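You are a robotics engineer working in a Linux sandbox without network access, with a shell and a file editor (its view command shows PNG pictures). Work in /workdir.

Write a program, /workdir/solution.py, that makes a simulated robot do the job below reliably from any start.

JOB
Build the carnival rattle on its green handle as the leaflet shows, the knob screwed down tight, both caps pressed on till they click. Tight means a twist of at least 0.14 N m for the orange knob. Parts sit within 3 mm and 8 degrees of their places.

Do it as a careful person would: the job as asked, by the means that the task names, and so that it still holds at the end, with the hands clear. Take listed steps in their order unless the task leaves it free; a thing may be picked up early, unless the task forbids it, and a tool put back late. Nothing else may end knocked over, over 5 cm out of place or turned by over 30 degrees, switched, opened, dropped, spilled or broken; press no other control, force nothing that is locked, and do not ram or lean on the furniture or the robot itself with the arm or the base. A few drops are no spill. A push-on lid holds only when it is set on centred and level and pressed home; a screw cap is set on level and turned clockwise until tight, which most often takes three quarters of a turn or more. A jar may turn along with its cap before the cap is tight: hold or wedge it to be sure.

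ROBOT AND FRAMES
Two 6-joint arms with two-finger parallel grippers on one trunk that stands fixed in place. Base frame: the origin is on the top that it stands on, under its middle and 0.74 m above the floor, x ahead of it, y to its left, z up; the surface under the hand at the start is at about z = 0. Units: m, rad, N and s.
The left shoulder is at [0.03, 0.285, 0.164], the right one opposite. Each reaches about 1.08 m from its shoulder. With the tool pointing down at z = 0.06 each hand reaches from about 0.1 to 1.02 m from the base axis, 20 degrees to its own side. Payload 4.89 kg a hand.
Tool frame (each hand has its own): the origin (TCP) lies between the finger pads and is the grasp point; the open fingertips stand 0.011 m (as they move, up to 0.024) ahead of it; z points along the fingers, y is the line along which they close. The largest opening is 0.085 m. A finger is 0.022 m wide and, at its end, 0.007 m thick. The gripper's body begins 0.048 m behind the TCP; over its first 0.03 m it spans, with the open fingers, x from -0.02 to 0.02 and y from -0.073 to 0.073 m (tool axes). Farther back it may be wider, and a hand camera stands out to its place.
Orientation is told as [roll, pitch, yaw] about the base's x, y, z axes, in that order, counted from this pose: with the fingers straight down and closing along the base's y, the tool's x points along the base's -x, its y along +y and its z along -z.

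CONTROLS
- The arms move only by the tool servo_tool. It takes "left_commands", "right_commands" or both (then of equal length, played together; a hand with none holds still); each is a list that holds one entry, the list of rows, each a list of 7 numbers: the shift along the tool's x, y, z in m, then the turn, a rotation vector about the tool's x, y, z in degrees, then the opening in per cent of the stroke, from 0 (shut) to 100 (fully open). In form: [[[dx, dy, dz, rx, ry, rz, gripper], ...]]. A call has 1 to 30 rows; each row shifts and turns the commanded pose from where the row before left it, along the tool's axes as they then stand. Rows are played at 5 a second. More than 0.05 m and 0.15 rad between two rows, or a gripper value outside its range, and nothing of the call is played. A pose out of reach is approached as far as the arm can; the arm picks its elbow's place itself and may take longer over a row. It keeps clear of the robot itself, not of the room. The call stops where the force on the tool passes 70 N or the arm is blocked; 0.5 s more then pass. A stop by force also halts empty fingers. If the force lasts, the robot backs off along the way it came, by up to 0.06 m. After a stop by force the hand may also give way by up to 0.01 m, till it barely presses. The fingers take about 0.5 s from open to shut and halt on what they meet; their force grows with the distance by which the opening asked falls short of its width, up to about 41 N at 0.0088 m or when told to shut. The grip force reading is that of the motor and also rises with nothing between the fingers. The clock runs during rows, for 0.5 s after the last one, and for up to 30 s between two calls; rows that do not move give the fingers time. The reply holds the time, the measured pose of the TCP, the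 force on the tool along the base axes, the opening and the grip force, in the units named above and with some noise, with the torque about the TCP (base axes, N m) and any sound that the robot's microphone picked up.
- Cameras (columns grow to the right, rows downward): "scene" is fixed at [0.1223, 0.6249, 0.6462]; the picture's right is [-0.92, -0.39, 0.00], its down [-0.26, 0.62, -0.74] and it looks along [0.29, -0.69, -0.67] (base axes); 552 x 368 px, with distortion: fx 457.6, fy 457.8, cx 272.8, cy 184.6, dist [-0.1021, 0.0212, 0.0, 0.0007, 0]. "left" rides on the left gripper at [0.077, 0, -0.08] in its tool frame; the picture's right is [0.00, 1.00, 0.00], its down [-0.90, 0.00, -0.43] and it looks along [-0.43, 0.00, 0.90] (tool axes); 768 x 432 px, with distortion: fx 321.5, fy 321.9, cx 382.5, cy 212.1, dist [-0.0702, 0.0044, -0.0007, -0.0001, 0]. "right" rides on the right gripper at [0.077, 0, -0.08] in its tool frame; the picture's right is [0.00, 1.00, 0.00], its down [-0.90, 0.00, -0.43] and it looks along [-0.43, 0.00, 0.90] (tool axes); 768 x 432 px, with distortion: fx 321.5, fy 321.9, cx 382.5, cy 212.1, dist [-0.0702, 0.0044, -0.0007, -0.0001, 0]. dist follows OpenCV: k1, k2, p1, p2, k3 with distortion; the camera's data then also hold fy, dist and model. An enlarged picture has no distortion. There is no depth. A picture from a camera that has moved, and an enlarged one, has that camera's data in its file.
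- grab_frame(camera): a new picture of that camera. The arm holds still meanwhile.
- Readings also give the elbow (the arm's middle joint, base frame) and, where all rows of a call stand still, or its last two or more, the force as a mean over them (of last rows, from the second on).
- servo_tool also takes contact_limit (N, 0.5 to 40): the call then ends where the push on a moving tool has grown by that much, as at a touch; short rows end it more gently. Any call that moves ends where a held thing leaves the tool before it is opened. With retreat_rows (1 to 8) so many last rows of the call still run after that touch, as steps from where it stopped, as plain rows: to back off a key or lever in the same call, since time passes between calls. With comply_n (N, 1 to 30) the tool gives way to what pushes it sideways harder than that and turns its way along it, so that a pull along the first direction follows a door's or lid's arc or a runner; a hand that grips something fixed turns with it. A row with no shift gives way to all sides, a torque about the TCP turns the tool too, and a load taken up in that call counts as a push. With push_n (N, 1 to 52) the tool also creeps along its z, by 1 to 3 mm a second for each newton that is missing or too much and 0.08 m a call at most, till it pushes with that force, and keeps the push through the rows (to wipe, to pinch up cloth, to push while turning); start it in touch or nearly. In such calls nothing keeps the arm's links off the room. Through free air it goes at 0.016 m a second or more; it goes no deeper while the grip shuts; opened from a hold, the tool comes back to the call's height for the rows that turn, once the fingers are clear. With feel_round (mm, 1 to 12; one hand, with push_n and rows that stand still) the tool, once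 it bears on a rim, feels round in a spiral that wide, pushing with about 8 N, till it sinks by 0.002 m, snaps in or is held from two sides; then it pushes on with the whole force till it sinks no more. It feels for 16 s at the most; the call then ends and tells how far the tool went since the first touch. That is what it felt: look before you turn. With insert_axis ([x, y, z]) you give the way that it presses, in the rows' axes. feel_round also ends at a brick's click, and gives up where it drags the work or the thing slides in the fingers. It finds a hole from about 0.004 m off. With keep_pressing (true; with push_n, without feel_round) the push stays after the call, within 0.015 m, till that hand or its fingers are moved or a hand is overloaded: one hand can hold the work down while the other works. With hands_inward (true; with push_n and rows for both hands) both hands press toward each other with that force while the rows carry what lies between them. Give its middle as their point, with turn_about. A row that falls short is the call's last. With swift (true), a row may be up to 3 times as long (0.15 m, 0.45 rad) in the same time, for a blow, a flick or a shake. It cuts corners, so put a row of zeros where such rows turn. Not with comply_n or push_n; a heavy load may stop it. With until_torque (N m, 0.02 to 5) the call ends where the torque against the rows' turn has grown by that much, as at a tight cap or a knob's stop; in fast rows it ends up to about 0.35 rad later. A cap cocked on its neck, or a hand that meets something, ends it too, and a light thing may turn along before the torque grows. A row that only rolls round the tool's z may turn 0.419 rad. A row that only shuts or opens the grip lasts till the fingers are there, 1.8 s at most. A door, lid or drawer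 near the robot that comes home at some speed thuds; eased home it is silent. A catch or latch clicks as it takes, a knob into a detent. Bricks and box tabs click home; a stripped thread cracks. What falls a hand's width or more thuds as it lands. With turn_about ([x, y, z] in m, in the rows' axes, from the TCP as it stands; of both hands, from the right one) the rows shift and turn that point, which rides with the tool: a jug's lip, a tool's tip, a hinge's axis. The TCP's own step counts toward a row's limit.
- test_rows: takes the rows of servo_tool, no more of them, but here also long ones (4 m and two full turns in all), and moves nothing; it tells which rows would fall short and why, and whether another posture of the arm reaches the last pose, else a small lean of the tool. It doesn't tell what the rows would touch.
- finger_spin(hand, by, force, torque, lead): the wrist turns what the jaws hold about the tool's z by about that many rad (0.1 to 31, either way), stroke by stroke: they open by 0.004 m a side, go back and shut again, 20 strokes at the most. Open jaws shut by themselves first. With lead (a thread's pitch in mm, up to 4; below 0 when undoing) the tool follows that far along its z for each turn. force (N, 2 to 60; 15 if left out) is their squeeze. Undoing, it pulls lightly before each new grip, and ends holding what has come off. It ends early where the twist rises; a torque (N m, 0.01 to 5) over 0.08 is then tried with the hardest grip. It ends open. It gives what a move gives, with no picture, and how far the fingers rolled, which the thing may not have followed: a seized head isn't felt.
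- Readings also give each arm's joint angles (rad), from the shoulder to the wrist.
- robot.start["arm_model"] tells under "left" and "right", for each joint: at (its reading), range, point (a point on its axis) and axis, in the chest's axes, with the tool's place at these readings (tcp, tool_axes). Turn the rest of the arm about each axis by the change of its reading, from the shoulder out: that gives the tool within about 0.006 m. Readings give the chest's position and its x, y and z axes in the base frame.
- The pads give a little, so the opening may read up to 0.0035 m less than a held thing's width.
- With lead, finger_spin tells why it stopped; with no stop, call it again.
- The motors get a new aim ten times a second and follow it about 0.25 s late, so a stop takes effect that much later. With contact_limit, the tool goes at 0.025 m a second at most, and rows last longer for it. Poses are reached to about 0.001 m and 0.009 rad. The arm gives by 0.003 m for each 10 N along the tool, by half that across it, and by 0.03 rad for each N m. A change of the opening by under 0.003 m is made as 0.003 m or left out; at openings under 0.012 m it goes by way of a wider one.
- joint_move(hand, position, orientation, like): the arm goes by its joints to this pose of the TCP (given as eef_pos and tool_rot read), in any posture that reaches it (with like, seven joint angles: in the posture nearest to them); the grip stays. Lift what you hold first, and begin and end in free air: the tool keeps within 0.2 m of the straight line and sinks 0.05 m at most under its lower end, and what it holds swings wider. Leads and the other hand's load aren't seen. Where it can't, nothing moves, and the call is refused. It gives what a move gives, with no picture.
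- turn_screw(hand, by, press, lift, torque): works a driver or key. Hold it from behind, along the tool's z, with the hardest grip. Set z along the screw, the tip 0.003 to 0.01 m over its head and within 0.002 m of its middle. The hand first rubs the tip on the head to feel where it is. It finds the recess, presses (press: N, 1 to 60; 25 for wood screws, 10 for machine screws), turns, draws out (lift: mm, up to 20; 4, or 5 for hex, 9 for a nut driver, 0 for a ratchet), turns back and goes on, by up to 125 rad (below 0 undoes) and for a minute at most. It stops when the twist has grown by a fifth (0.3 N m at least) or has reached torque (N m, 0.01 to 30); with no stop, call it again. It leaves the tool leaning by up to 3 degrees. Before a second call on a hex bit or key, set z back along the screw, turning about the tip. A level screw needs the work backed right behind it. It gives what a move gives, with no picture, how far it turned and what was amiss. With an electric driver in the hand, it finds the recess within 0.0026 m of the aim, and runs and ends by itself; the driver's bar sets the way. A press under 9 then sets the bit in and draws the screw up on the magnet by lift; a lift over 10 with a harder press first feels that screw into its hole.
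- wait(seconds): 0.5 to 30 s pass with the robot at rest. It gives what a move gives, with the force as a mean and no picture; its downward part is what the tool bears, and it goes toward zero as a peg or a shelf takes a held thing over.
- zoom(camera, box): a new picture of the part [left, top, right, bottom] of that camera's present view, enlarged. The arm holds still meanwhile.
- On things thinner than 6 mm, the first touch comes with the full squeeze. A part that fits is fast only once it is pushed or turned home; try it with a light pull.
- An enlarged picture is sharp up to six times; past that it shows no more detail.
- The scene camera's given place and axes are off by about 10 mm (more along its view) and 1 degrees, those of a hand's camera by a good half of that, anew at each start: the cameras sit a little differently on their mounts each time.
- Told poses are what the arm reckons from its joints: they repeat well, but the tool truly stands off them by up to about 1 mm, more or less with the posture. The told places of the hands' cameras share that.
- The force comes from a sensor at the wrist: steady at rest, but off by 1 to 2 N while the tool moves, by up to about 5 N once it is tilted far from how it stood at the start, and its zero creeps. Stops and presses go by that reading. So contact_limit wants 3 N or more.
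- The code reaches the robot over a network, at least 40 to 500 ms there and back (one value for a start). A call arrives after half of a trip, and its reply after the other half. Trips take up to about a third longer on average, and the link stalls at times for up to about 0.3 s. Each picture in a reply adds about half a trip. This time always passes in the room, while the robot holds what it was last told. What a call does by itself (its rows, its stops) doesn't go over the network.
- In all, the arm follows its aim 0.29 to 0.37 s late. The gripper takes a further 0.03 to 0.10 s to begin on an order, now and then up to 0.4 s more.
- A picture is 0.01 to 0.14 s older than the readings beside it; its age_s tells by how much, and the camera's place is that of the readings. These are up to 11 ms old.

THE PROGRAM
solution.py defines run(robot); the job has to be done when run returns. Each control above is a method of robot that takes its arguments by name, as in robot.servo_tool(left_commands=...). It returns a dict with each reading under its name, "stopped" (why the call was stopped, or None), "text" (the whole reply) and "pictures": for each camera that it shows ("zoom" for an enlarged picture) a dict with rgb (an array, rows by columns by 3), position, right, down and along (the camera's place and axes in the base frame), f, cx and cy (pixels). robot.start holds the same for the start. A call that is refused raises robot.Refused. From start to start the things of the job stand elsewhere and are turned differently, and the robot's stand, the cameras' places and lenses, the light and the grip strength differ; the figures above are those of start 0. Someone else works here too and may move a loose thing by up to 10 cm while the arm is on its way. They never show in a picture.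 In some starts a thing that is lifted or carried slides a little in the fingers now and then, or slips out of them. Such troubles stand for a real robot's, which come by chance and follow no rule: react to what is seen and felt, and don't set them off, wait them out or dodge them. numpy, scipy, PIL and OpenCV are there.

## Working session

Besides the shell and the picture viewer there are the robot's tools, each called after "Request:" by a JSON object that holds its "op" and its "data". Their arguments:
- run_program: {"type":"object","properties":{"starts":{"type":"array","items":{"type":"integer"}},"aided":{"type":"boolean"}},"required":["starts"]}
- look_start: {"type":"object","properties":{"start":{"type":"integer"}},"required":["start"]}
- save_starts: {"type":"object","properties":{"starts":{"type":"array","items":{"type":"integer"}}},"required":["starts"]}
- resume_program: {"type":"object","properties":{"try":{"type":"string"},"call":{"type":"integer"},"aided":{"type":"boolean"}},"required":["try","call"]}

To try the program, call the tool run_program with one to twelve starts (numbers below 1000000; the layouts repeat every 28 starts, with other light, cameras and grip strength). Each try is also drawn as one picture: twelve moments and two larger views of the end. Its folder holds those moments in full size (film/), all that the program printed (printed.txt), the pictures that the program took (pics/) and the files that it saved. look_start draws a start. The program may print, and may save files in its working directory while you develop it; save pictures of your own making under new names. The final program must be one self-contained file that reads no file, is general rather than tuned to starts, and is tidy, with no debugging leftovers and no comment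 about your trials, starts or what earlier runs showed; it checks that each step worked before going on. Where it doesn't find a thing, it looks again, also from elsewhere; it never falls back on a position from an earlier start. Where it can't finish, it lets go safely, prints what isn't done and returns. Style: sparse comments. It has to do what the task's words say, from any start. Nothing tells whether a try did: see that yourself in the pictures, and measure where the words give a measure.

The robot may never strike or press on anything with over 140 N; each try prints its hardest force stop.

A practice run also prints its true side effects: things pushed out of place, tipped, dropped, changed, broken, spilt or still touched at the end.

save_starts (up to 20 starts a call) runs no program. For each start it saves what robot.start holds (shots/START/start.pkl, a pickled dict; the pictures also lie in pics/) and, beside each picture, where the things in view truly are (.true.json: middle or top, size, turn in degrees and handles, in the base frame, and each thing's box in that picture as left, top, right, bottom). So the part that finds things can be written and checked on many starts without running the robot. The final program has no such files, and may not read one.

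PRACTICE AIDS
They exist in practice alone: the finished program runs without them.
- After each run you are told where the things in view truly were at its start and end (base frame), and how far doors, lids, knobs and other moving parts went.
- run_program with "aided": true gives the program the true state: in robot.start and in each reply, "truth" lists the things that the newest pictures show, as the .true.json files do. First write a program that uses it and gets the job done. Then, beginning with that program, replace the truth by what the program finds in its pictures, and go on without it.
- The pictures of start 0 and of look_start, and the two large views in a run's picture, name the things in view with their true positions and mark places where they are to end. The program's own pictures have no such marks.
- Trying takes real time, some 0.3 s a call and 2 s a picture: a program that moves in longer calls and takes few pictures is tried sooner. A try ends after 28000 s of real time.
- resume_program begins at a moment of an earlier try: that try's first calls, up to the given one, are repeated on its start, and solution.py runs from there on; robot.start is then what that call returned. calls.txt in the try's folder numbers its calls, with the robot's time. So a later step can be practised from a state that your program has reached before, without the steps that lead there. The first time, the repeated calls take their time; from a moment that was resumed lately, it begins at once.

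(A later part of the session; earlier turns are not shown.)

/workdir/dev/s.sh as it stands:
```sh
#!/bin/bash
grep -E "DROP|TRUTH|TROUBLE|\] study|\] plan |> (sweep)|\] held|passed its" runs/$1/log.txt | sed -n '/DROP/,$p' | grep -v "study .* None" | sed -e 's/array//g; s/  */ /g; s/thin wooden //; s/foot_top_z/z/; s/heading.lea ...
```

```bash
cd /workdir && dev/s.sh 026_start11 | head -24; echo ...; dev/s.sh 026_start11 | tail -14;  echo; dev/s.sh 026_start12 | head -30; echo; dev/s.sh 026_start13
```

```text
[177 334s] DROP tongue [102.96 11.04 215.39]
[178 335s] TROUBLE the tongue slipped out of the fingers
[180 339s] TRUTH tongue [89.63 45.16 12.89] {'yaw': -91.0, 'tilt': 90, 'z': [0.011, 0.014]}
[190 345s] study tongue (([90.03, 45.07, 12.55]), ([ 1.5, 126.6, 126.7]), 90)
[198 361s] plan right cost 1.03  [(0, 0), (30, 0)] tilt 0 bite 4.0 open 10
[210 387s] held [ 0.07 0.16 21.44] axis [ 0.04 -0.15]
[225 417s] plan right cost 0.39  [(151, 0), (45, 0)] tilt 0 bite 11.0 open 10
[237 447s] held [-0.65 0.05 17.16] axis [ 0.6 -0.03]
[250 476s] >> sweep:tongue
[265 508s] TRUTH tongue [53.63 44.23 12.89] {'yaw': -90.0, 'tilt': 90, 'z': [0.011, 0.014]}
[270 512s] study tongue (([53.72, 44.17, 12.52]), ([ 0.4, -127.1, -127. ]), 90)
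[273 521s] >> sweep:tongue
[287 552s] TRUTH tongue [89.62 43.16 12.89] {'yaw': -91.0, 'tilt': 90, 'z': [0.011, 0.014]}
[292 556s] study tongue (([89.83, 43.39, 12.64]), ([90. , -0.6, -0.4]), 90)
[298 569s] >> sweep:tongue
[313 608s] TRUTH tongue [16.7 81.3 12.89] {'yaw': -88.0, 'tilt': 90, 'z': [0.011, 0.014]}
[318 612s] study tongue (([16.67, 81.39, 12.55]), ([ 2.6, -126. , -126.3]), 90)
[321 621s] >> sweep:tongue
[333 654s] TROUBLE there is no way to take the tongue
[335 657s] TRUTH tongue [ 39.74 106.26 12.89] {'yaw': -92.0, 'tilt': 90, 'z': [0.011, 0.014]}
[346 664s] study tongue (([ 40.47, 106.4 , 15.52]), ([ 2. , 119.2, 133.2]), 84)
[348 673s] plan right cost 3.69  [(88, 6), (0, 45)] tilt 45 bite 2.1 open 10
[359 701s] TROUBLE the fingers did not get the tongue
[364 709s] TRUTH tongue [ 39.73 101.26 12.89] {'yaw': -90.0, 'tilt': 90, 'z': [0.011, 0.014]}
...
[870 1660s] >> sweep:tongue
[884 1693s] TRUTH tongue [91.7 85.16 12.89] {'yaw': -90.0, 'tilt': 90, 'z': [0.011, 0.014]}
[889 1698s] study tongue (([91.99, 85.5 , 12.75]), ([90. , -0.3, 0.1]), 90)
[895 1712s] >> sweep:tongue
[910 1742s] TRUTH tongue [55.7 84.23 12.89] {'yaw': -89.0, 'tilt': 90, 'z': [0.011, 0.014]}
[915 1747s] study tongue (([55.73, 84.25, 12.71]), ([90. , 0.9, 1.2]), 90)
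[918 1755s] >> sweep:tongue
[932 1788s] TRUTH tongue [95.7 84.15 12.89] {'yaw': -90.0, 'tilt': 90, 'z': [0.011, 0.014]}
[937 1792s] study tongue (([96.03, 84.4 , 12.55]), ([90.1, 0.2, 0.3]), 90)
[943 1809s] >> sweep:tongue
[958 1840s] TRUTH tongue [60.7 83.22 12.89] {'yaw': -88.0, 'tilt': 90, 'z': [0.011, 0.014]}
[963 1845s] study tongue (([61. , 83.28, 12.55]), ([ 1.8, -126.3, -126.5]), 90)
[966 1853s] >> sweep:tongue
[978 1883s] TROUBLE there is no way to take the tongue

[148 265s] DROP tongue [ 69.44 31.22 214.6 ]
[149 266s] TROUBLE the tongue slipped out of the fingers
[151 270s] TRUTH tongue [71.64 70.92 12.3 ] {'yaw': -88.0, 'tilt': 90, 'z': [0.011, 0.014]}
[161 276s] study tongue (([71.18, 70.19, 12.51]), ([90. , 1.3, 1.3]), 90)
[168 288s] plan left cost 1.6  [(-178, 14), (-45, 14)] tilt 0 bite 10.4 open 10
[180 320s] held [-1.8 0.2 19.34] axis [-13.43 0.19]
[193 349s] >> sweep:tongue
[208 384s] TRUTH tongue [63.58 93.9 12.3 ] {'yaw': -88.0, 'tilt': 90, 'z': [0.011, 0.014]}
[213 389s] study tongue (([62.32, 93.57, 12.52]), ([ 2.6, -126. , -126.2]), 90)
[218 402s] >> sweep:tongue
[233 435s] TRUTH tongue [27.58 92.81 12.3 ] {'yaw': -88.0, 'tilt': 90, 'z': [0.011, 0.014]}
[238 440s] study tongue (([26.3 , 92.49, 12.71]), ([ 2.7, -126.2, -126.3]), 90)
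[243 452s] >> sweep:tongue
[258 485s] TRUTH tongue [33.57 99.83 12.3 ] {'yaw': -93.0, 'tilt': 90, 'z': [0.011, 0.014]}
[263 489s] study tongue (([32.48, 99.9 , 12.52]), ([ 3.2, 125.7, 125.9]), 90)
[266 496s] plan left cost 3.39  [(-93, 0), (-180, 45)] tilt 45 bite 1.4 open 10
[281 529s] held [-45.94 -0.7 26.09] axis [-0.6 57.29]
[290 551s] plan right cost 0.51  [(90, 0)] tilt 0 bite 1000.0 open -3
[291 552s] DROP tongue [135.97 60.19 265.7 ]
[292 554s] TROUBLE the tongue slipped out of the fingers
[294 556s] TRUTH tongue [115.6 86.04 12.3 ] {'yaw': 172.0, 'tilt': 90, 'z': [0.011, 0.014]}
[304 563s] study tongue (([115.34, 85.48, 12.55]), ([72.9, 63.3, 63.2]), 90)
[306 568s] plan left cost 7.87  [(-188, 0), (0, 45)] tilt 45 bite 1.4 open 10
[316 594s] TROUBLE the fingers did not get the tongue
[321 605s] TRUTH tongue [97.6 85.99 12.3 ] {'yaw': 148.0, 'tilt': 90, 'z': [0.011, 0.014]}
[331 611s] study tongue (([96.79, 85.74, 12.55]), ([81.4, 45.4, 45.3]), 90)
[334 620s] >> sweep:tongue
[338 636s] TROUBLE the right arm did not arrive: stopped in row 15 (right hand): the force on the tool changed by as much as 
[343 645s] TRUTH tongue [97.6 85.99 12.3 ] {'yaw': 148.0, 'tilt': 90, 'z': [0.011, 0.014]}
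[353 652s] study tongue (([96.91, 85.47, 13.05]), ([ 49.7, -89. , -93.8]), 87)

[198 400s] DROP tongue [ 87.4 -16.09 215.83]
[199 401s] TROUBLE the tongue slipped out of the fingers
[201 405s] TRUTH tongue [129.41 -29.15 21.83] {'yaw': -90.0, 'tilt': 0, 'z': [0.011, 0.034]}
[303 620s] TROUBLE the tongue was not found
[305 625s] TRUTH tongue [129.41 -29.15 21.83] {'yaw': -90.0, 'tilt': 0, 'z': [0.011, 0.034]}
[335 674s] study tongue (([128.79, -28.54, 22.1 ]), ([0.1, 0.1, 0.2]), 0)
[336 674s] plan right cost 3.06  [(90, 21), (-90, 21)] tilt 0 bite 16.3 open 10
[348 704s] DROP tongue [145.51 -31.23 234.63]
[349 706s] TROUBLE the tongue slipped out of the fingers
[351 708s] TRUTH tongue [ 188.52 -143.09 1.83] {'yaw': -33.0, 'tilt': 90, 'z': [0.0, 0.003]}
[361 714s] study tongue (([ 188.29, -143.11, 1.61]), ([ 50.3, -93.1, -93.1]), 90)
[364 721s] plan right cost 3.07  [(-33, 0), (0, 45)] tilt 45 bite 1.6 open 10
[375 746s] TROUBLE the fingers did not get the tongue
[380 754s] TRUTH tongue [ 201.53 -153.08 1.83] {'yaw': -33.0, 'tilt': 90, 'z': [0.0, 0.003]}
[390 760s] study tongue (([ 201.03, -152.77, 1.56]), ([81.8, 44.4, 44.5]), 90)
[393 766s] plan right cost 3.09  [(-33, 0), (0, 45)] tilt 45 bite 1.5 open 10
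[403 790s] TROUBLE the fingers did not get the tongue
[408 798s] TRUTH tongue [ 207.53 -157.07 1.83] {'yaw': -38.0, 'tilt': 90, 'z': [0.0, 0.003]}
[418 804s] study tongue (([ 206.6 , -156.81, 1.6 ]), ([83.3, 40.4, 40.6]), 90)
[421 810s] plan right cost 3.1  [(-38, 0), (0, 45)] tilt 45 bite 1.6 open 10
[430 832s] servo r 2 p [ 166.1 -150.2 25.7] r [ 0.1 0.2 -37.9] F [0. 0.2 0.4] M [-0.07 -0.02 0.01] w 0.0196 stopped in row 1 
[435 840s] TROUBLE the tongue is not seen in the fingers
[436 840s] plan right cost 1.14  [(0, 45)] tilt 45 bite 1000.0 open -3
[438 842s] TROUBLE the tongue is not seen in the fingers
[439 842s] plan right cost 1.14  [(0, 45)] tilt 45 bite 1000.0 open -3
[441 845s] TROUBLE the tongue is not seen in the fingers
[442 845s] plan right cost 1.14  [(0, 45)] tilt 45 bite 1000.0 open -3
[444 848s] TROUBLE the tongue is not seen in the fingers
[445 848s] plan right cost 1.14  [(0, 45)] tilt 45 bite 1000.0 open -3
[447 850s] held [45.46 -9.2 25.45] axis [ -0.42 -57.29]
[452 863s] TROUBLE the fingers met something beside the tongue
[456 871s] plan right cost 1.36  [(0, 45)] tilt 45 bite 1000.0 open -3
[458 872s] held [45.47 -9.48 25.79] axis [ -0.1 -57.3]
[463 885s] TROUBLE the fingers met something beside the tongue
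[467 893s] plan right cost 2.44  [(0, 45)] tilt 45 bite 1000.0 open -3
[469 894s] held [45.52 -9.5 28.11] axis [ -0.12 -57.3 ]
[473 906s] TROUBLE the fingers met something beside the tongue
```

```bash
cd /workdir && ls && wc -l src/* && cat src/a_geometry.py src/d_arm.py
```

```text
dev
pics
runs
shots
show_truth.py
solution.py
src
src_v1
src_v2
src_v3
start0
  226 src/a_geometry.py
  152 src/b_models.py
  189 src/c_vision.py
  196 src/d_arm.py
  342 src/e_bench.py
  566 src/f_job.py
 1671 total
"""Builds the carnival rattle: handle, blue plate, cog, block, tongue, checked plate, washer, knob, caps."""
from contextlib import suppress
from dataclasses import dataclass, replace
from functools import lru_cache
from itertools import combinations, islice, product

import cv2
import numpy as np
from scipy.optimize import least_squares
from scipy.spatial.transform import Rotation

MM = 0.001
DEG = np.pi / 180
X, Y, UP = np.eye(3)
DOWN = np.diag([-1.0, 1.0, -1.0])


class Trouble(Exception):
    """A step did not go as planned."""


# ---------------------------------------------------------------- poses

def rotv(v):
    return Rotation.from_rotvec(v).as_matrix()


def logr(R):
    return Rotation.from_matrix(R[:3, :3]).as_rotvec()


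def pose(p=(0, 0, 0), R=None, yaw=0.0):
    T = np.eye(4)
    T[:3, :3] = rotv(UP * yaw) if R is None else R
    T[:3, 3] = p
    return T


def inv(T):
    return pose(-T[:3, :3].T @ T[:3, 3], T[:3, :3].T)


def apply(T, P):
    return np.asarray(P, float) @ T[:3, :3].T + T[:3, 3]


def nudged(T, d):
    """T shifted by d[:3] and turned about its own origin by d[3:], both in the outer axes."""
    return pose(T[:3, 3] + d[:3], rotv(d[3:6]) @ T[:3, :3])


def shifted(T, v):
    return pose(T[:3, 3] + v, T[:3, :3])


def backed(T, d):
    return shifted(T, -d * T[:3, 2])


def offset(A, B):
    return np.r_[A[:3, 3] - B[:3, 3], logr(A[:3, :3] @ B[:3, :3].T)]


def yaw_of(T):
    return np.arctan2(T[1, 0], T[0, 0])


def wrap(a, period=2 * np.pi):
    return (a + period / 2) % period - period / 2


def unit(v):
    return v / np.maximum(np.linalg.norm(v, axis=-1, keepdims=True), 1e-12)


def angle(a, b):
    return np.arccos(np.clip(unit(a) @ unit(b), -1, 1))


def swing(a, b):
    """The shortest turn that takes the direction a to b."""
    return unit(np.cross(a, b)) * angle(a, b)


def meeting(eyes, points):
    """Where the rays from the eyes through the points pass nearest to each other."""
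    across = [np.eye(3) - np.outer(d, d) for d in unit(np.subtract(points, eyes))]
    return np.linalg.solve(sum(across), sum(A @ eye for A, eye in zip(across, eyes)))


def turned(axis, degrees):
    return pose(R=rotv(axis * degrees * DEG))


def corners(centre, half):
    return centre + np.array(list(product((-1, 1), repeat=3))) * half


def tool_rotation(heading, lean=(0, 0, 0)):
    return rotv(lean) @ rotv(UP * heading) @ DOWN


# ---------------------------------------------------------------- shapes (sizes in mm)

def circle(d, at=(0, 0), n=32, turn=0.0):
    a = turn + np.arange(n) * 2 * np.pi / n
    return np.c_[np.cos(a), np.sin(a)] * d / 2 + at


def rect(lx, ly, at=(0, 0), r=0.0):
    signs = np.array([[1, 1], [-1, 1], [-1, -1], [1, -1]])
    if not r:
        return signs * [lx / 2, ly / 2] + at
    arcs = [np.linspace(k, k + 1, 7) * np.pi / 2 for k in range(4)]
    return np.vstack([s * [lx / 2 - r, ly / 2 - r] + r * np.c_[np.cos(a), np.sin(a)]
                      for s, a in zip(signs, arcs)]) + at


def ring(d, z):
    P = np.c_[circle(d, n=24), np.full(24, z)]
    return list(zip(P, np.roll(P, 1, 0)))


class Solid:
    """An outline drawn up along z through (height, scale) levels, with straight holes and marks on its ends."""

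    def __init__(self, outline, levels, tint=None, holes=(), step=1.0, least=1, lines=(), edges=True):
        outline = np.asarray(outline, float) * MM
        self.mid = (outline.min(0) + outline.max(0)) / 2
        self.outline = outline - self.mid
        self.holes = [np.asarray(h, float)[::-1] * MM - self.mid for h in holes]
        levels = np.array([l if np.ndim(l) else (l, 1.0) for l in levels], float)
        self.z, self.scale = levels[:, 0] * MM, levels[:, 1]
        self.lo = np.r_[self.mid + self.outline.min(0), self.z[0]]
        self.hi = np.r_[self.mid + self.outline.max(0), self.z[-1]]
        self.tint, self.step, self.least, self.lines, self.has_edges = tint, step * MM, least, lines, edges
        self.plain_box = len(outline) == 4 and not self.holes and np.all(self.scale == 1)
        self.field = None

    def distance(self, P):
        if self.plain_box:
            q = np.abs(P - (self.lo + self.hi) / 2) - (self.hi - self.lo) / 2
            return np.linalg.norm(np.maximum(q, 0), axis=-1) + np.minimum(q.max(-1), 0)
        if self.field is None:
            self.cell = max(0.1 * MM, np.ptp(self.outline, axis=0).max() / 900)
            self.half = self.outline.max(0) + 8 * MM
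            mask = np.zeros((2 * self.half[::-1] / self.cell).astype(int) + 2, np.uint8)
            cv2.fillPoly(mask, [np.round((c + self.half) / self.cell * 16).astype(np.int32)
                                for c in [self.outline] + self.holes], 1, shift=4)
            self.field = (cv2.distanceTransform(1 - mask, cv2.DIST_L2, 5)
                          - cv2.distanceTransform(mask, cv2.DIST_L2, 5) + mask) * self.cell
        s = np.interp(P[..., 2], self.z, self.scale)
        q = (P[..., :2] - self.mid) / s[..., None]
        inside = np.clip(q, -self.half, self.half)
        i = np.round((inside + self.half) / self.cell).astype(int)
        flat = (self.field[i[..., 1], i[..., 0]] + np.linalg.norm(q - inside, axis=-1)) * s
        tall = np.maximum(self.z[0] - P[..., 2], P[..., 2] - self.z[-1])
        return np.hypot(np.maximum(flat, 0), np.maximum(tall, 0)) + np.minimum(np.maximum(flat, tall), 0)

    def blocks(self, P, eye):
        """Which of the points P this solid hides from the eye."""
        ray = eye - P
        ray = np.where(np.abs(ray) < 1e-9, 1e-9, ray)
        a, b = (self.lo - P) / ray, (self.hi - P) / ray
        t0, t1 = np.maximum(np.minimum(a, b).max(1), 0), np.minimum(np.maximum(a, b).min(1), 1)
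        hit = np.flatnonzero(t1 > t0)
        out = np.zeros(len(P), bool)
        t = t0[hit, None] + (t1 - t0)[hit, None] * np.linspace(0.02, 0.98, 40)
        out[hit] = (self.distance(P[hit, None] + t[..., None] * ray[hit, None]) < -0.12 * MM).any(1)
        return out

    def edges(self):
        """Rows of: point, tangent, the normals of the two faces that meet there, kind (0 outer, 1 hole, 2 mark)."""
        out = []

        def add(a, b, n1, n2, kind):
            n = max(self.least, int(np.linalg.norm(b - a) / self.step + 0.37))
            for t in (np.arange(n) + 0.5) / n:
                out.append(np.r_[a + t * (b - a), unit(b - a), n1, n2, kind])

        for k, loop in enumerate([self.outline] + self.holes):
            levels = [(self.z[0], 1), (self.z[-1], 1)] if k else zip(self.z, self.scale)
            rings = [np.c_[loop * s + self.mid, np.full(len(loop), z)] for z, s in levels]
            faces = [unit(np.cross(np.roll(a, -1, 0) - a, b - a)) for a, b in zip(rings, rings[1:])]
            around = [np.tile(-UP, (len(loop), 1))] + faces + [np.tile(UP, (len(loop), 1))]
            for j, ring in enumerate(rings):
                for i in range(len(loop)):
                    add(ring[i - 1], ring[i], around[j][i - 1], around[j + 1][i - 1], min(k, 1))
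                    if j:
                        add(rings[j - 1][i], ring[i], faces[j - 1][i - 1], faces[j - 1][i], min(k, 1))
        for a, b in np.multiply(self.lines, MM):
            add(a, b, *[UP * np.sign(a[2])] * 2, 2)
        return np.array(out)


def box(lx, ly, at, z0, z1, **more):
    return Solid(rect(lx, ly, at), [z0, z1], **more)


class Shape:
    def __init__(self, *solids):
        self.solids = solids
        rows = [(s.edges(), s.tint) for s in solids if s.has_edges]
        self.edges = np.vstack([e for e, _ in rows] + [np.zeros((0, 13))])
        self.tints = np.array([t or '' for e, t in rows for _ in e])
        self.points = self.edges[:, :3]
        self.lo = np.min([s.lo for s in solids], 0)
        self.hi = np.max([s.hi for s in solids], 0)
        self.corners = corners((self.lo + self.hi) / 2, (self.hi - self.lo) / 2)

    def distance(self, P):
        return np.min([s.distance(P) for s in self.solids], 0)

    def blocks(self, P, eye):
        return np.any([s.blocks(P, eye) for s in self.solids], 0)


def gap_to(things, P):
    """The least distance of the points from the placed shapes, counted up to 8 mm."""
    gap = 8 * MM
    for shape, T in things:
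        L = apply(inv(T), P)
        L = L[np.all((L > shape.lo - 8 * MM) & (L < shape.hi + 8 * MM), 1)]
        if len(L):
            gap = min(gap, shape.distance(L).min())
    return gap


# ---------------------------------------------------------------- an arm

CLEAR_HEIGHT = 0.185


class Arm:
    def __init__(self, robot, name):
        self.robot, self.name = robot, name
        self.side = 1 if name == 'left' else -1
        self.grip = 100.0
        self.sounds = ''
        self.read(robot.start)
        self.aim = self.T
        self.lens = robot.start['pictures'][name]
        u, _, v = np.linalg.svd(np.stack([self.lens[k] for k in ('right', 'down', 'along')], 1))
        self.mount = inv(self.T) @ pose(self.lens['position'], u @ v)
        self.base = np.array(robot.start['arm_model'][name]['point'][0])
        self.rest = pose((0.42, 0.68 * self.side, 0.38), DOWN)
        self.part = self.held = self.exit = None

    def read(self, reply):
        self.T = pose(reply[self.name + '_eef_pos'],
                      Rotation.from_euler('xyz', reply[self.name + '_tool_rot']).as_matrix() @ DOWN)
        self.width = reply[self.name + '_grip_width']
        self.force = np.array(reply[self.name + '_wrist_force'])
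        self.torque = np.array(reply[self.name + '_wrist_torque'])
        self.sounds += ' '.join(line for line in reply.get('text', '').split('\n') if line.startswith('heard'))
        self.reply = reply
        return reply

    def rows(self, way, step, turn=0.14):
        rows, A = [], self.aim
        for B in way:
            shift, spin, R = B[:3, 3] - A[:3, 3], logr(inv(A) @ B), A[:3, :3]
            n = max(1, int(np.ceil(max(np.linalg.norm(shift) / step, np.linalg.norm(spin) / turn))))
            for _ in range(n):
                rows.append([float(v) for v in (*(shift @ R / n), *(spin / n / DEG), self.grip)])
                R = R @ rotv(spin / n)
            A = B
        return rows

    def still(self, n=1):
        return [[0, 0, 0, 0, 0, 0, self.grip]] * n

    def play(self, rows, **options):
        """Returns why the rows were stopped, or None."""
        for k in range(0, len(rows), 30):
            reply = self.read(self.robot.servo_tool(**{self.name + '_commands': [rows[k:k + 30]]}, **options))
            if self.part and self.width < 1.2 * MM:
                part, self.part, self.aim = self.part, None, self.T
                part.fell = self.T @ self.held
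                raise Trouble(f'the {part.name} slipped out of the fingers')
            if reply['stopped']:
                self.aim = self.T
                return reply['stopped']
        return None

    def attempt(self, *way, step=0.04, **options):
        """Moves along the poses; tells whether the last one was reached."""
        if self.play(self.rows(way, step) + self.still(), **options):
            return False
        miss = offset(self.T, way[-1])
        reached = np.linalg.norm(miss[:3]) < 4 * MM and np.linalg.norm(miss[3:]) < 2 * DEG
        self.aim = nudged(way[-1], miss / 2) if reached else self.T
        return reached

    def move(self, *way, **options):
        if not self.attempt(*way, **options):
            raise Trouble(f'the {self.name} arm did not arrive: {self.reply["stopped"]}')

    def heading(self, T):
        """The tool's turn about its own axis, within the range that the wrist can cover."""
        R = rotv(swing(T[:3, 2], -UP)) @ T[:3, :3] @ DOWN
        middle = -self.side * np.pi / 4
        return middle + wrap(yaw_of(R) - middle)

    def awkward(self, T):
        """A cost for wrist turns far from the middle of the range, for leaning, and for a wrist near the arm's base."""
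        turn = abs(self.heading(T) + self.side * np.pi / 4)
        cramped = max(0, 0.248 - np.linalg.norm(backed(T, 0.195)[:2, 3] - self.base[:2]))
        return 0.1 * turn ** 2 + (turn > 140 * DEG) + max(0, angle(T[:3, 2], -UP) - 0.3) + 200 * cramped

    def raised(self, T):
        """T, or the pose over it at which the hand and its load clear everything."""
        load = [apply(self.held, self.part.shape.corners)] if self.part else []
        outline = np.vstack([hand_points(round(self.width / MM), True)] + load)
        return shifted(T, UP * max(0, CLEAR_HEIGHT - apply(T, outline)[:, 2].min()))

    def route(self, *stations):
        """Up, across and down."""
        keys = [np.r_[T[:3, 3], swing(-UP, T[:3, 2]), self.heading(T)] for T in stations]
        way = [self.raised(pose(q[:3], tool_rotation(q[6], q[3:6])))
               for a, b in zip(keys, keys[1:]) for q in np.linspace(a, b, 2 + int(np.abs(b - a)[3:].max()))]
        way = [T for T, before in zip(way, [stations[0]] + way) if np.abs(T - before).max() > 1e-4]
        return way if way and np.abs(way[-1] - stations[-1]).max() < 1e-4 else way + [stations[-1]]

    def travel(self, goal, gently=False):
        """Goes to the goal over the top of everything, by a detour if the straight way is out of reach."""
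        detours = [[pose((x, y * self.side, 0.3), tool_rotation(self.heading(goal) * share))]
                   for x, y, share in ((0.36, 0.1, 0.5), (0.34, 0.3, 0), (0.4, -0.1, 1))]
        for via in [[]] + detours:
            way = self.route(self.aim, *via, goal)
            if via and not self.reaches(way):
                continue
            descent = [way.pop()] if gently and len(way) > 1 and way[-2][2, 3] > goal[2, 3] + MM else []
            if self.attempt(*way):
                return self.move(*descent, step=5 * MM, contact_limit=8) if descent else None
            if self.reply['stopped']:
                break
        raise Trouble(f'the {self.name} arm could not get there')

    def withdraw(self):
        """Lets go of all but a carried part, backs out the way it came and rises clear."""
        if self.part is None and self.grip == 0 and self.width > 1.2 * MM:
            self.open(self.width + 8 * MM)
        if self.exit is not None:
            way = self.exit - self.aim[:3, 3]
            self.attempt(shifted(self.aim, way * 0.02 / max(0.02, np.linalg.norm(way))), step=5 * MM)
            self.attempt(pose(self.exit, self.aim[:3, :3]), step=0.02)
            self.exit = None
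        if self.raised(self.aim)[2, 3] > self.aim[2, 3] + MM:
            self.attempt(self.raised(self.aim))

    def reaches(self, way):
        rows = self.rows(way, 4, np.pi)
        try:
            return 'every row is in reach' in self.robot.test_rows(**{self.name + '_commands': [rows]})['text']
        except self.robot.Refused:
            return False

    def settle(self, goal, points, within):
        """Comes at the goal anew till the points (tool frame) stand that near to their places, sideways."""
        for k in range(12):
            if np.linalg.norm((apply(self.T, points) - apply(goal, points))[:, :2], axis=1).max() < within * (1 + k / 12):
                return
            away = nudged(goal, np.array([2 * MM, 2 * MM, 2 * MM, DEG, DEG, DEG]) * [(-1) ** k, (-1) ** k, 1, 0, 0, 1])
            self.move(away, away, goal)

    def open(self, width):
        self.grip = float(np.clip(100 * width / STROKE, 0, 100))
        self.play(self.still(2))

    def lower(self, z, limit, step=2 * MM):
        """Goes straight down to the height z; tells whether something was met before."""
        bearing = self.force[2] + 0.6 * limit
        for _ in range(3):
            if self.T[2, 3] < z + 0.6 * MM:
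                break
            self.attempt(shifted(self.aim, UP * (z - self.T[2, 3])), step=step, contact_limit=limit)
            if self.reply['stopped'] or self.force[2] > bearing:
                return True
        return False

    def skim(self, height):
        """Feels for the surface just under the fingertips and rises that much over it."""
        self.lower(self.T[2, 3] - 8 * MM, 4, MM)
        z = self.T[2, 3] + height
        for _ in range(4):
            if self.T[2, 3] < z - 0.2 * MM:
                self.attempt(shifted(self.aim, UP * (z - self.T[2, 3])))

    def press(self, force, keep=False):
        """Pushes along the tool with that force, then eases off."""
        self.play(self.still(6), push_n=force)
        if not keep:
            self.play(self.still(4), push_n=3)
        self.aim = self.T

    def spin(self, by, torque):
        """Turns what lies between the fingers along its thread; returns why that stopped, or None."""
        reply = self.read(self.robot.finger_spin(hand=self.name, by=by, force=15, torque=torque, lead=float(np.sign(by))))
        self.aim, self.grip = self.T, 100 * self.width / STROKE
        return reply['stopped']

    def view(self, points=None):
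        """A picture of the whole field, or an enlarged one round the points."""
        lens, camera = self.lens, self.T @ self.mount
        K = np.array([[lens['f'], 0, lens['cx']], [0, lens.get('fy', lens['f']), lens['cy']], [0, 0, 1]], float)
        dist = np.array(lens.get('dist', np.zeros(5)), float)
        size = np.array(lens['rgb'].shape[1::-1])
        if points is None:
            rgb = self.robot.grab_frame(camera=self.name)['pictures'][self.name]['rgb']
            wide = np.round(size * 1.15).astype(int)
            flat = np.array([[lens['f'], 0, wide[0] / 2], [0, lens['f'], wide[1] / 2], [0, 0, 1]])
            maps = cv2.initUndistortRectifyMap(K, dist, None, flat, tuple(wide), cv2.CV_32FC1)
            return View({'rgb': cv2.remap(rgb, *maps, cv2.INTER_LINEAR), 'f': lens['f'],
                         'cx': wide[0] / 2, 'cy': wide[1] / 2}, camera)
        Q = apply(inv(camera), points)
        Q = np.c_[np.clip(Q[:, :2] / np.maximum(Q[:, 2:], 0.01), -1.5, 1.5), np.ones(len(Q))]
        uv = cv2.projectPoints(Q, np.zeros(3), np.zeros(3), K, dist)[0][:, 0]
        half = np.clip(np.ptp(uv, axis=0) / 2, size / 12, size / 2 - 1)
        mid = np.clip((uv.min(0) + uv.max(0)) / 2, half, size - 1 - half)
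        window = [int(v) for v in (*(mid - half), *(mid + half))]
        return View(self.robot.zoom(camera=self.name, box=window)['pictures']['zoom'], camera)
```

```bash
cd /workdir && cat src/b_models.py src/c_vision.py
```

```text
# ---------------------------------------------------------------- the kit
# Rig frame: the origin lies on the table under the handle, x runs to the post, y to the leaflet.

BOARD_TOP = 11 * MM
BOARD, BOARD_CORE = (Shape(box(600, 250, (55, 55), -20, top, edges=False)) for top in (11, 9))
HOLDERS = Shape(*[box(10, 20, (55 + x, 130), 11, 23, edges=False) for x in (-42, 42)],
                *[box(10, 30, (mid + x, 130), 11, 19, edges=False) for mid in (-137, 243) for x in (-60, 60)],
                box(14, 14, (190, 60), 11, 19, edges=False))
POST = Shape(box(28, 48, (118, 0), 11, 96, tint='grey', step=2),
             *[box(28, 4.3, (118, y), 96, 100, tint='grey', step=2) for y in (-21.85, 21.85)])
STAND = Shape(box(48, 48, (0, 0), 11, 61, tint='grey', step=2))
RIG = Shape(*STAND.solids, *POST.solids)
HANDLE = Shape(Solid(rect(20, 20, r=4.5), [16, 96], edges=False),
               Solid(circle(12.1, n=16), [96, 100, (102, 0.83)]),
               Solid(rect(8, 8), [102, 124.5, (126, 0.76)]),
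               Solid(circle(7.7, n=16), [126, 136, (137.6, 0.79)], step=0.5),
               Solid(circle(6.1, n=16), [137.6, 146.5, (148, 0.66)], step=0.5))

PLATE = rect(160, 38, r=8)
PINS = [(62, 10.5), (62, -10.5)]
PIN_TIPS = Shape(*[Solid(circle(6.05, at, n=24), [27, 37.2, (39.2, 0.73)]) for at in PINS])
DIAMONDS = [((80 / 3 * (i + a - 3), s * 9.5, 3), (80 / 3 * (i - 2.5), s * 19 * b, 3))
            for i in range(6) for s in (1, -1) for a in (0, 1) for b in (0, 1)]
TOOTH = np.array([(12.35, -2.1, 0), (18.95, -1.35, 0), (18.95, 1.35, 0), (12.35, 2.1, 0)])
TEETH = np.vstack([apply(turned(UP, 22.5 + 45 * k), TOOTH)[:, :2] for k in range(8)])
SLOTTED = [(18, 19), (-18, 19), (-18, 1.75), (10, 1.75), (10, -1.75), (-18, -1.75), (-18, -19), (18, -19)]
FLIP = turned(X, 180)


class Grip:
    """Two opposite faces of a part: their distance, middle and half sizes, and how far the fingertips go past."""

    def __init__(self, turn, width, middle, half, depth, cost=0.0):
        self.frame = pose(np.multiply(middle, MM)) @ turn @ pose(R=DOWN)
        self.width, self.depth, self.cost = width * MM, depth * MM, cost
        self.face = np.array([(a * half[0], 0, b * half[1]) for a, b in product(np.linspace(-1, 1, 7), repeat=2)]) * MM


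class Thing:
    def __init__(self, shape):
        self.shape, self.T, self.seat = shape, None, pose()


class Part(Thing):
    """A loose part. Its seat and its holder (home) are in the rig frame; it goes on from the height entry and may
    be let go up to proud over its seat. Sides are the other ways in which it can lie."""

    def __init__(self, name, colour, shape, grips, seat, entry, sides, proud=1.5, turns=1, flips=False, home=None):
        super().__init__(shape)
        self.name, self.colour, self.grips, self.sides = name, colour, grips, sides
        self.seat, self.entry, self.proud = pose(np.multiply(seat, MM)), entry * MM, proud * MM
        self.turns, self.flips = turns, flips
        self.alike = [turned(UP, 360 * k / turns) @ F for k in range(turns) for F in [pose(), FLIP][:1 + flips]]
        self.home = home and pose(np.multiply(home, MM))
        self.radius = np.linalg.norm(shape.points[:, :2], axis=1).max()
        self.long = self.radius > 0.04
        self.blind_hole = turns >= 12 and not flips
        self.fell, self.misses = None, 0
        self.placed = self.clicked = self.done = False

    def bottom(self, T):
        return apply(T, self.shape.points)[:, 2].min()

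    def tilt(self, T):
        return np.arccos(np.clip(abs(T[2, 2]) if self.flips else T[2, 2], -1, 1))


def kit():
    """The parts in the leaflet's order."""
    def around(step, start, width, z, half, depth):
        return [Grip(turned(UP, a), width, (0, 0, z), half, depth) for a in range(start, 360, step)]

    def along(places, width, half, depth, turn=pose()):
        return [Grip(turn @ turned(UP, a), width, (s * x, 0, 0), (9, half), depth, cost)
                for a, s in ((0, 1), (180, -1)) for x, cost in places]

    on_edge = [turned(X, 90), turned(X, -90)]
    plate_grips = (along([(0, 0), (15, 0.15), (-15, 0.15), (35, 1), (-35, 1), (55, 1.5), (-55, 1.5)], 38, 3, 6.5)
                   + along([(x, 0) for x in (35, -35, -55)], 6, 19, 0, on_edge[0]))
    tongue_grips = (along([(-13, 0), (0, 1), (13, 1.5), (-30, 1.5), (30, 2), (46, 2.5), (-46, 2.5)], 3, 11, 5)
                    + along([(x, 0) for x in (25, -25, 46, -46)], 22, 1.5, 4, on_edge[0]))
    cap = Shape(Solid(circle(13.1, n=48), [(-6, 0.94), -5, 3.5, (6, 0.61)], 'pink', step=0.6, lines=ring(6.2, -6)))
    return [
        Part('blue plate', 'blue',
             Shape(Solid(PLATE, [-3, 3], 'blue', [circle(12.5, (-58, 0))], step=2),
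                   *[Solid(circle(6.05, at, n=24), [3, 37.2, (39.2, 0.73)]) for at in PINS]),
             plate_grips, (58, 0, 99), 148, [turned(Y, -14.3) @ FLIP, turned(X, 99), turned(X, -99)] + on_edge,
             home=(-137, 130, 22)),
        Part('cog', 'yellow', Shape(Solid(TEETH, [-12, 12], 'yellow', [rect(8.5, 8.5)])),
             around(45, 0, 36, 0, (7, 12), 6), (0, 0, 114), 148, [on_edge[0], on_edge[0] @ turned(UP, 45)],
             turns=4, flips=True),
        Part('block', 'purple',
             Shape(Solid(SLOTTED, [-12, 12], 'purple', [circle(6.6, (2, y)) for _, y in PINS])),
             around(180, 0, 38, 0, (10, 10), 6) + around(180, 90, 36, 0, (10, 10), 6),
             (118, 0, 114), 138, [on_edge[0], turned(Y, 90), turned(Y, -90)], flips=True),
        Part('tongue', None, Shape(box(113.2, 3, (0, 0), -11, 11, step=1.5, least=24)),
             tongue_grips, (70.3, 0, 113), 126, on_edge[:1], proud=9, turns=2, flips=True, home=(55, 130, 26)),
        Part('checked plate', 'red',
             Shape(Solid(PLATE, [-3, 3], None, [circle(8.3, (-58, 0))] + [circle(6.7, at) for at in PINS],
                         step=2, lines=DIAMONDS)),
             plate_grips, (58, 0, 129), 148, [FLIP] + on_edge, proud=2, home=(243, 130, 22)),
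        Part('washer', None, Shape(Solid(circle(22, n=48), [-2, 2], 'grey', [circle(8.5)])),
             around(15, 0, 22, 0, (0, 2), 2), (0, 0, 134), 148, on_edge[:1],
             proud=2.5, turns=24, flips=True, home=(190, 60, 21)),
        Part('knob', 'orange',
             Shape(Solid(circle(28.1, n=12), [(-9, 0.89), -7.5, 5, (9, 0.783)], 'orange', lines=ring(6.4, -9))),
             around(30, 15, 27, -1.2, (3.5, 6.2), 4.8), (0, 0, 146.7), 148, [FLIP, on_edge[0] @ turned(UP, 15)],
             proud=4.5, turns=12),
        *[Part(name, 'pink', cap, around(15, 0, 13, -0.6, (0, 4.1), 2.9), (120, y, 140.2), 138, [FLIP, on_edge[0]],
               turns=24) for name, y in (('first cap', 10.5), ('second cap', -10.5))]]


# ---------------------------------------------------------------- the hand

STROKE = 0.0852


def tip(width):
    """How far the fingertips stand ahead of the TCP at an opening."""
    return np.sqrt(0.0572 ** 2 - (width / 2 - 0.0055) ** 2) - 0.0329


def hand_boxes(opening_mm):
    """Fingers, knuckles, palm, neck, plug and camera."""
    w, t = opening_mm / 2, tip(opening_mm * MM) / MM
    fingers = [(22, thick, (0, s * (w + thick / 2)), t - top, t - end)
               for thick, top, end in ((7.6, 7, 0), (15, 43, 7)) for s in (1, -1)]
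    knuckles = [(40, 0.4 * w + 33, (0, s * (0.8 * w + 18.5)), -54, t - 42) for s in (1, -1)]
    return fingers + knuckles + [(41, 150, (0, 0), -80, -54), (60, 96, (0, 0), -100, -80),
                                 (28, 40, (-44, 0), -124, -82), (70, 54, (67, 0), -122, -78)]


@lru_cache(None)
def hand_shape(opening_mm, boxes=7):
    return Shape(*[box(*b, edges=False) for b in hand_boxes(opening_mm)[:boxes]])


@lru_cache(None)
def hand_points(opening_mm, coarse=False):
    """Points on the hand, its camera and the wrist."""
    def shell(lx, ly, at, z0, z1, step):
        axes = [np.linspace(a, b, 2 + int((b - a) / step)) for a, b in
                ((at[0] - lx / 2, at[0] + lx / 2), (at[1] - ly / 2, at[1] + ly / 2), (z0, z1))]
        grid = np.stack(np.meshgrid(*axes), -1).reshape(-1, 3)
        return grid[np.any((grid == grid.min(0)) | (grid == grid.max(0)), 1)]

    points = [shell(*b, 25 if coarse else 3 if k < 4 else 6) for k, b in enumerate(hand_boxes(opening_mm))]
    points += [np.c_[circle(np.interp(z, (135, 190), (80, 110))), np.full(32, -z)]
               for z in range(90, 320, 45 if coarse else 9)]
    return np.vstack(points) * MM


# ---------------------------------------------------------------- pictures

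# Hue, its spread and the least saturation.
HUES = {'blue': (221, 20, 0.38), 'purple': (270, 24, 0.33), 'pink': (333, 17, 0.36), 'red': (358, 11, 0.5),
        'orange': (23, 12, 0.58), 'yellow': (50, 12, 0.56), 'green': (135, 30, 0.33)}


class View:
    """A distortion-free picture with the pose of its camera and what may hide things in it."""

    def __init__(self, pic, T):
        self.rgb = pic['rgb'].astype(np.float32)
        self.f, self.c = float(pic['f']), np.array([pic['cx'], pic['cy']], float)
        self.T = T
        self.size = np.array(self.rgb.shape[1::-1])
        self.smooth = cv2.GaussianBlur(self.rgb, (0, 0), 0.8)
        self.hsv = cv2.cvtColor(self.smooth + 2, cv2.COLOR_RGB2HSV)
        self.screens = []
        self.tints = {}

    def project(self, P):
        Q = apply(inv(self.T), P)
        return Q[..., :2] / np.maximum(Q[..., 2:], 1e-4) * self.f + self.c

    def onto(self, uv, z):
        ray = np.c_[(np.atleast_2d(uv) - self.c) / self.f, np.ones(len(np.atleast_2d(uv)))] @ self.T[:3, :3].T
        return self.T[:3, 3] + ray * ((z - self.T[2, 3]) / ray[:, 2:])

    def inside(self, uv, margin=3):
        return np.all((uv > margin) & (uv < self.size - 1 - margin), -1)

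    def hidden(self, P, more=()):
        out = np.zeros(len(P), bool)
        for shape, T in list(more) + self.screens:
            out |= shape.blocks(apply(inv(T), P), apply(inv(T), self.T[:3, 3]))
        return out

    def tint(self, name):
        """How much each pixel looks like that colour, 0 to 1."""
        if name not in self.tints:
            hue, strength, _ = cv2.split(self.hsv)
            if name == 'grey':
                like = (0.27 - strength) / 0.1 + 3 * (np.abs(hue - 215) < 45) * (strength < 0.45)
            else:
                mid, spread, least = HUES[name]
                like = np.minimum((spread - np.abs(wrap(hue - mid, 360))) / 6, (strength - least) / 0.12) + 0.5
            self.tints[name] = np.clip(like, 0, 1).astype(np.float32)
        return self.tints[name]


def sample(image, uv):
    uv = uv.astype(np.float32)
    flat = uv.reshape(len(uv), -1, 2)
    got = cv2.remap(image, flat[..., 0], flat[..., 1], cv2.INTER_LINEAR, borderMode=cv2.BORDER_REPLICATE)
    return got.reshape(uv.shape[:-1] + image.shape[2:])


def seen_edges(view, shape, T):
    """The edge points of a shape that a view shows: index, pixel, outward normal, whether on the outline."""
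    E, R = shape.edges, T[:3, :3]
    P = apply(T, E[:, :3])
    eye = unit(view.T[:3, 3] - P) @ R
    f1, f2 = np.sum(eye * E[:, 6:9], 1), np.sum(eye * E[:, 9:12], 1)
    rim = (f1 > 0) != (f2 > 0)
    crease = (f1 > 0) & (f2 > 0) & ((np.sum(E[:, 6:9] * E[:, 9:12], 1) < 0.78) | (E[:, 12] == 2))
    uv = view.project(P)
    along = view.project(P + E[:, 3:6] @ R.T * 1e-4) - uv
    steep = np.abs(np.sum(eye * E[:, 3:6], 1)) > 0.96
    i = np.flatnonzero((rim | crease) & ~steep & view.inside(uv))
    out = unit(E[i, 6:9] + E[i, 9:12]) @ R.T
    free = ~view.hidden(P[i] + out * 0.1 * MM, [(shape, T)])
    i, out = i[free], out[free]
    normal = unit(along[i])[:, ::-1] * [1, -1]
    side = np.sum(normal * (view.project(P[i] + out * 1e-4) - uv[i]), 1)
    return i, uv[i], normal * np.where(side < 0, -1, 1)[:, None], rim[i]


def find_edges(view, uv, normal, tints, rim, reach):
    """Along each normal, the offset in pixels of the likeliest edge, and its weight."""
    s = np.arange(-reach - 4, reach + 5)
    line = uv[:, None] + s[None, :, None] * normal[:, None]
    across = normal[:, None, ::-1] * [1, -1]
    profile = np.mean([sample(view.smooth, line + k * across) for k in (-2, -1, 0, 1, 2)], 0)
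    slope = np.linalg.norm(profile[:, 2:] - profile[:, :-2], axis=2)
    level = profile[:, 1:-1].mean(2) + 25
    strength = slope ** 2 / (slope ** 2 + (0.07 * level) ** 2)
    mid = slope[:, 3:-3]
    peak = (mid >= slope[:, 2:-4]) & (mid >= slope[:, 4:-2])
    score = strength[:, 3:-3] * peak
    for name in set(tints) - {''}:
        k = tints == name
        like = sample(view.tint(name), line[k])
        inner, outer = like[:, :-8], like[:, 8:]
        least = 0.15 if name == 'grey' else 0.45
        score[k] *= least + (1 - least) * np.where(rim[k, None], inner, np.maximum(inner, outer))
    best = np.argmax(score * np.exp(-0.5 * (s[4:-4] / (0.6 * reach)) ** 2), 1)
    n = np.arange(len(uv))
    a, b, c = (slope[n, best + k] for k in (2, 3, 4))
    return s[4:-4][best] + np.clip(0.5 * (a - c) / np.minimum(a - 2 * b + c, -1e-6), -0.5, 0.5), score[n, best]


def align(views, shape, place, sigma, reaches=(10, 6, 4, 3), x=None):
    """Finds the parameters x (prior: 0 +- sigma) at which place(x, k), the shape's pose in view k, fits the edges.

    Returns x and the share of the edges that lie where the fit has them."""
    sigma = np.asarray(sigma, float)
    x = np.zeros(len(sigma)) if x is None else x
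    share = 0.0
    for reach in reaches:
        marks = []
        for k, view in enumerate(views):
            i, uv, normal, rim = seen_edges(view, shape, place(x, k))
            if len(i):
                shift, weight = find_edges(view, uv, normal, shape.tints[i], rim, reach)
                marks.append((k, shape.points[i], normal, uv + shift[:, None] * normal, weight))
        if not marks:
            return x, 0.0

        def misfit(y):
            return np.concatenate([np.sum((views[k].project(apply(place(y, k), P)) - goal) * normal, 1)
                                   for k, P, normal, goal, _ in marks])

        weight = np.concatenate([m[4] for m in marks])
        r = misfit(x)
        J = np.array([(misfit(x + 1e-6 * e) - r) / 1e-6 for e in np.eye(len(x))]).T
        step = np.zeros(len(x))
        for scale in np.geomspace(0.6 * reach, 0.2 * reach, 6):
            w = 0.3 * weight / (1 + ((r + J @ step) / scale) ** 2) ** 2
            step = -np.linalg.solve(J.T @ (w[:, None] * J) + np.diag(sigma ** -2), J.T @ (w * r) + x / sigma ** 2)
        x = x + step
        share = np.sum((np.abs(misfit(x)) < 1.5) & (weight > 0.16)) / max(len(r), len(shape.points) / 12, 40)
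    return x, share


def edge_votes(view, shrink, tint):
    """For 16 directions, how much each pixel of the shrunk picture looks like such an edge of that colour."""
    key = (shrink, tint)
    if key not in view.tints:
        def small(image):
            return cv2.resize(image, None, fx=1 / shrink, fy=1 / shrink, interpolation=cv2.INTER_AREA)
        image = cv2.GaussianBlur(small(view.rgb), (0, 0), 0.7)
        gx, gy = (cv2.Sobel(image, cv2.CV_32F, *d, scale=0.25) for d in ((1, 0), (0, 1)))
        xx, xy, yy = (gx * gx).sum(2), (gx * gy).sum(2), (gy * gy).sum(2)
        floor = (0.09 * (image.mean(2) + 25)) ** 2
        maps = []
        for a in np.arange(16) * np.pi / 8:
            c, s = np.cos(a), np.sin(a)
            vote = ((c * c * xx + 2 * c * s * xy + s * s * yy) / (xx + yy + floor)) ** 2
            if tint:
                like = small(view.tint(tint))
                vote *= 0.15 + 0.85 * cv2.warpAffine(like, np.array([[1, 0, 2 * c], [0, 1, 2 * s]]), like.shape[::-1])
            maps.append(vote)
        view.tints[key] = np.array(maps, np.float32)
    return view.tints[key]


def search(view, shape, guesses, radius):
    """Slides each guessed pose level by up to radius over the picture; returns (score, pose), best first."""
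    found = []
    for T in guesses:
        i, uv, normal, _ = seen_edges(view, shape, T)
        if len(i) < 12:
            continue
        span = radius * view.f / np.linalg.norm(T[:3, 3] - view.T[:3, 3])
        shrink = int(np.clip(np.ceil(span / 30), 1, 4))
        n = int(np.ceil(span / shrink))
        keep = np.linspace(0, len(i) - 1, min(len(i), 250)).astype(int)
        total = np.zeros((2 * n + 1, 2 * n + 1), np.float32)
        for j in keep:
            votes = edge_votes(view, shrink, shape.tints[i[j]])
            vote = votes[int(np.round(np.arctan2(normal[j, 1], normal[j, 0]) * 8 / np.pi)) % 16]
            u, v = np.round((uv[j] + 0.5) / shrink - 0.5).astype(int)
            u0, v0 = max(u - n, 0), max(v - n, 0)
            patch = vote[v0:v + n + 1, u0:u + n + 1]
            total[v0 - v + n:, u0 - u + n:][:patch.shape[0], :patch.shape[1]] += patch
        v, u = np.unravel_index(np.argmax(total), total.shape)
        mid = apply(T, shape.points[i].mean(0))
        move = view.onto(view.project(mid) + np.array([u - n, v - n]) * shrink, mid[2])[0] - mid
        found.append((total[v, u] / max(len(keep), 40), shifted(T, move)))
    return sorted(found, key=lambda f: -f[0])


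def refine(views, shape, T, sigma, reaches=(8, 5, 3, 3)):
    """The pose near T that fits best, and its share; two views may disagree a little across their baseline."""
    across = unit(np.cross((views[-1].T - views[0].T)[:3, 3], UP))
    x, share = align(views, shape, lambda x, k: shifted(nudged(T, x), (k - 0.5) * x[6] * across), [*sigma, MM], reaches)
    return nudged(T, x), share
```

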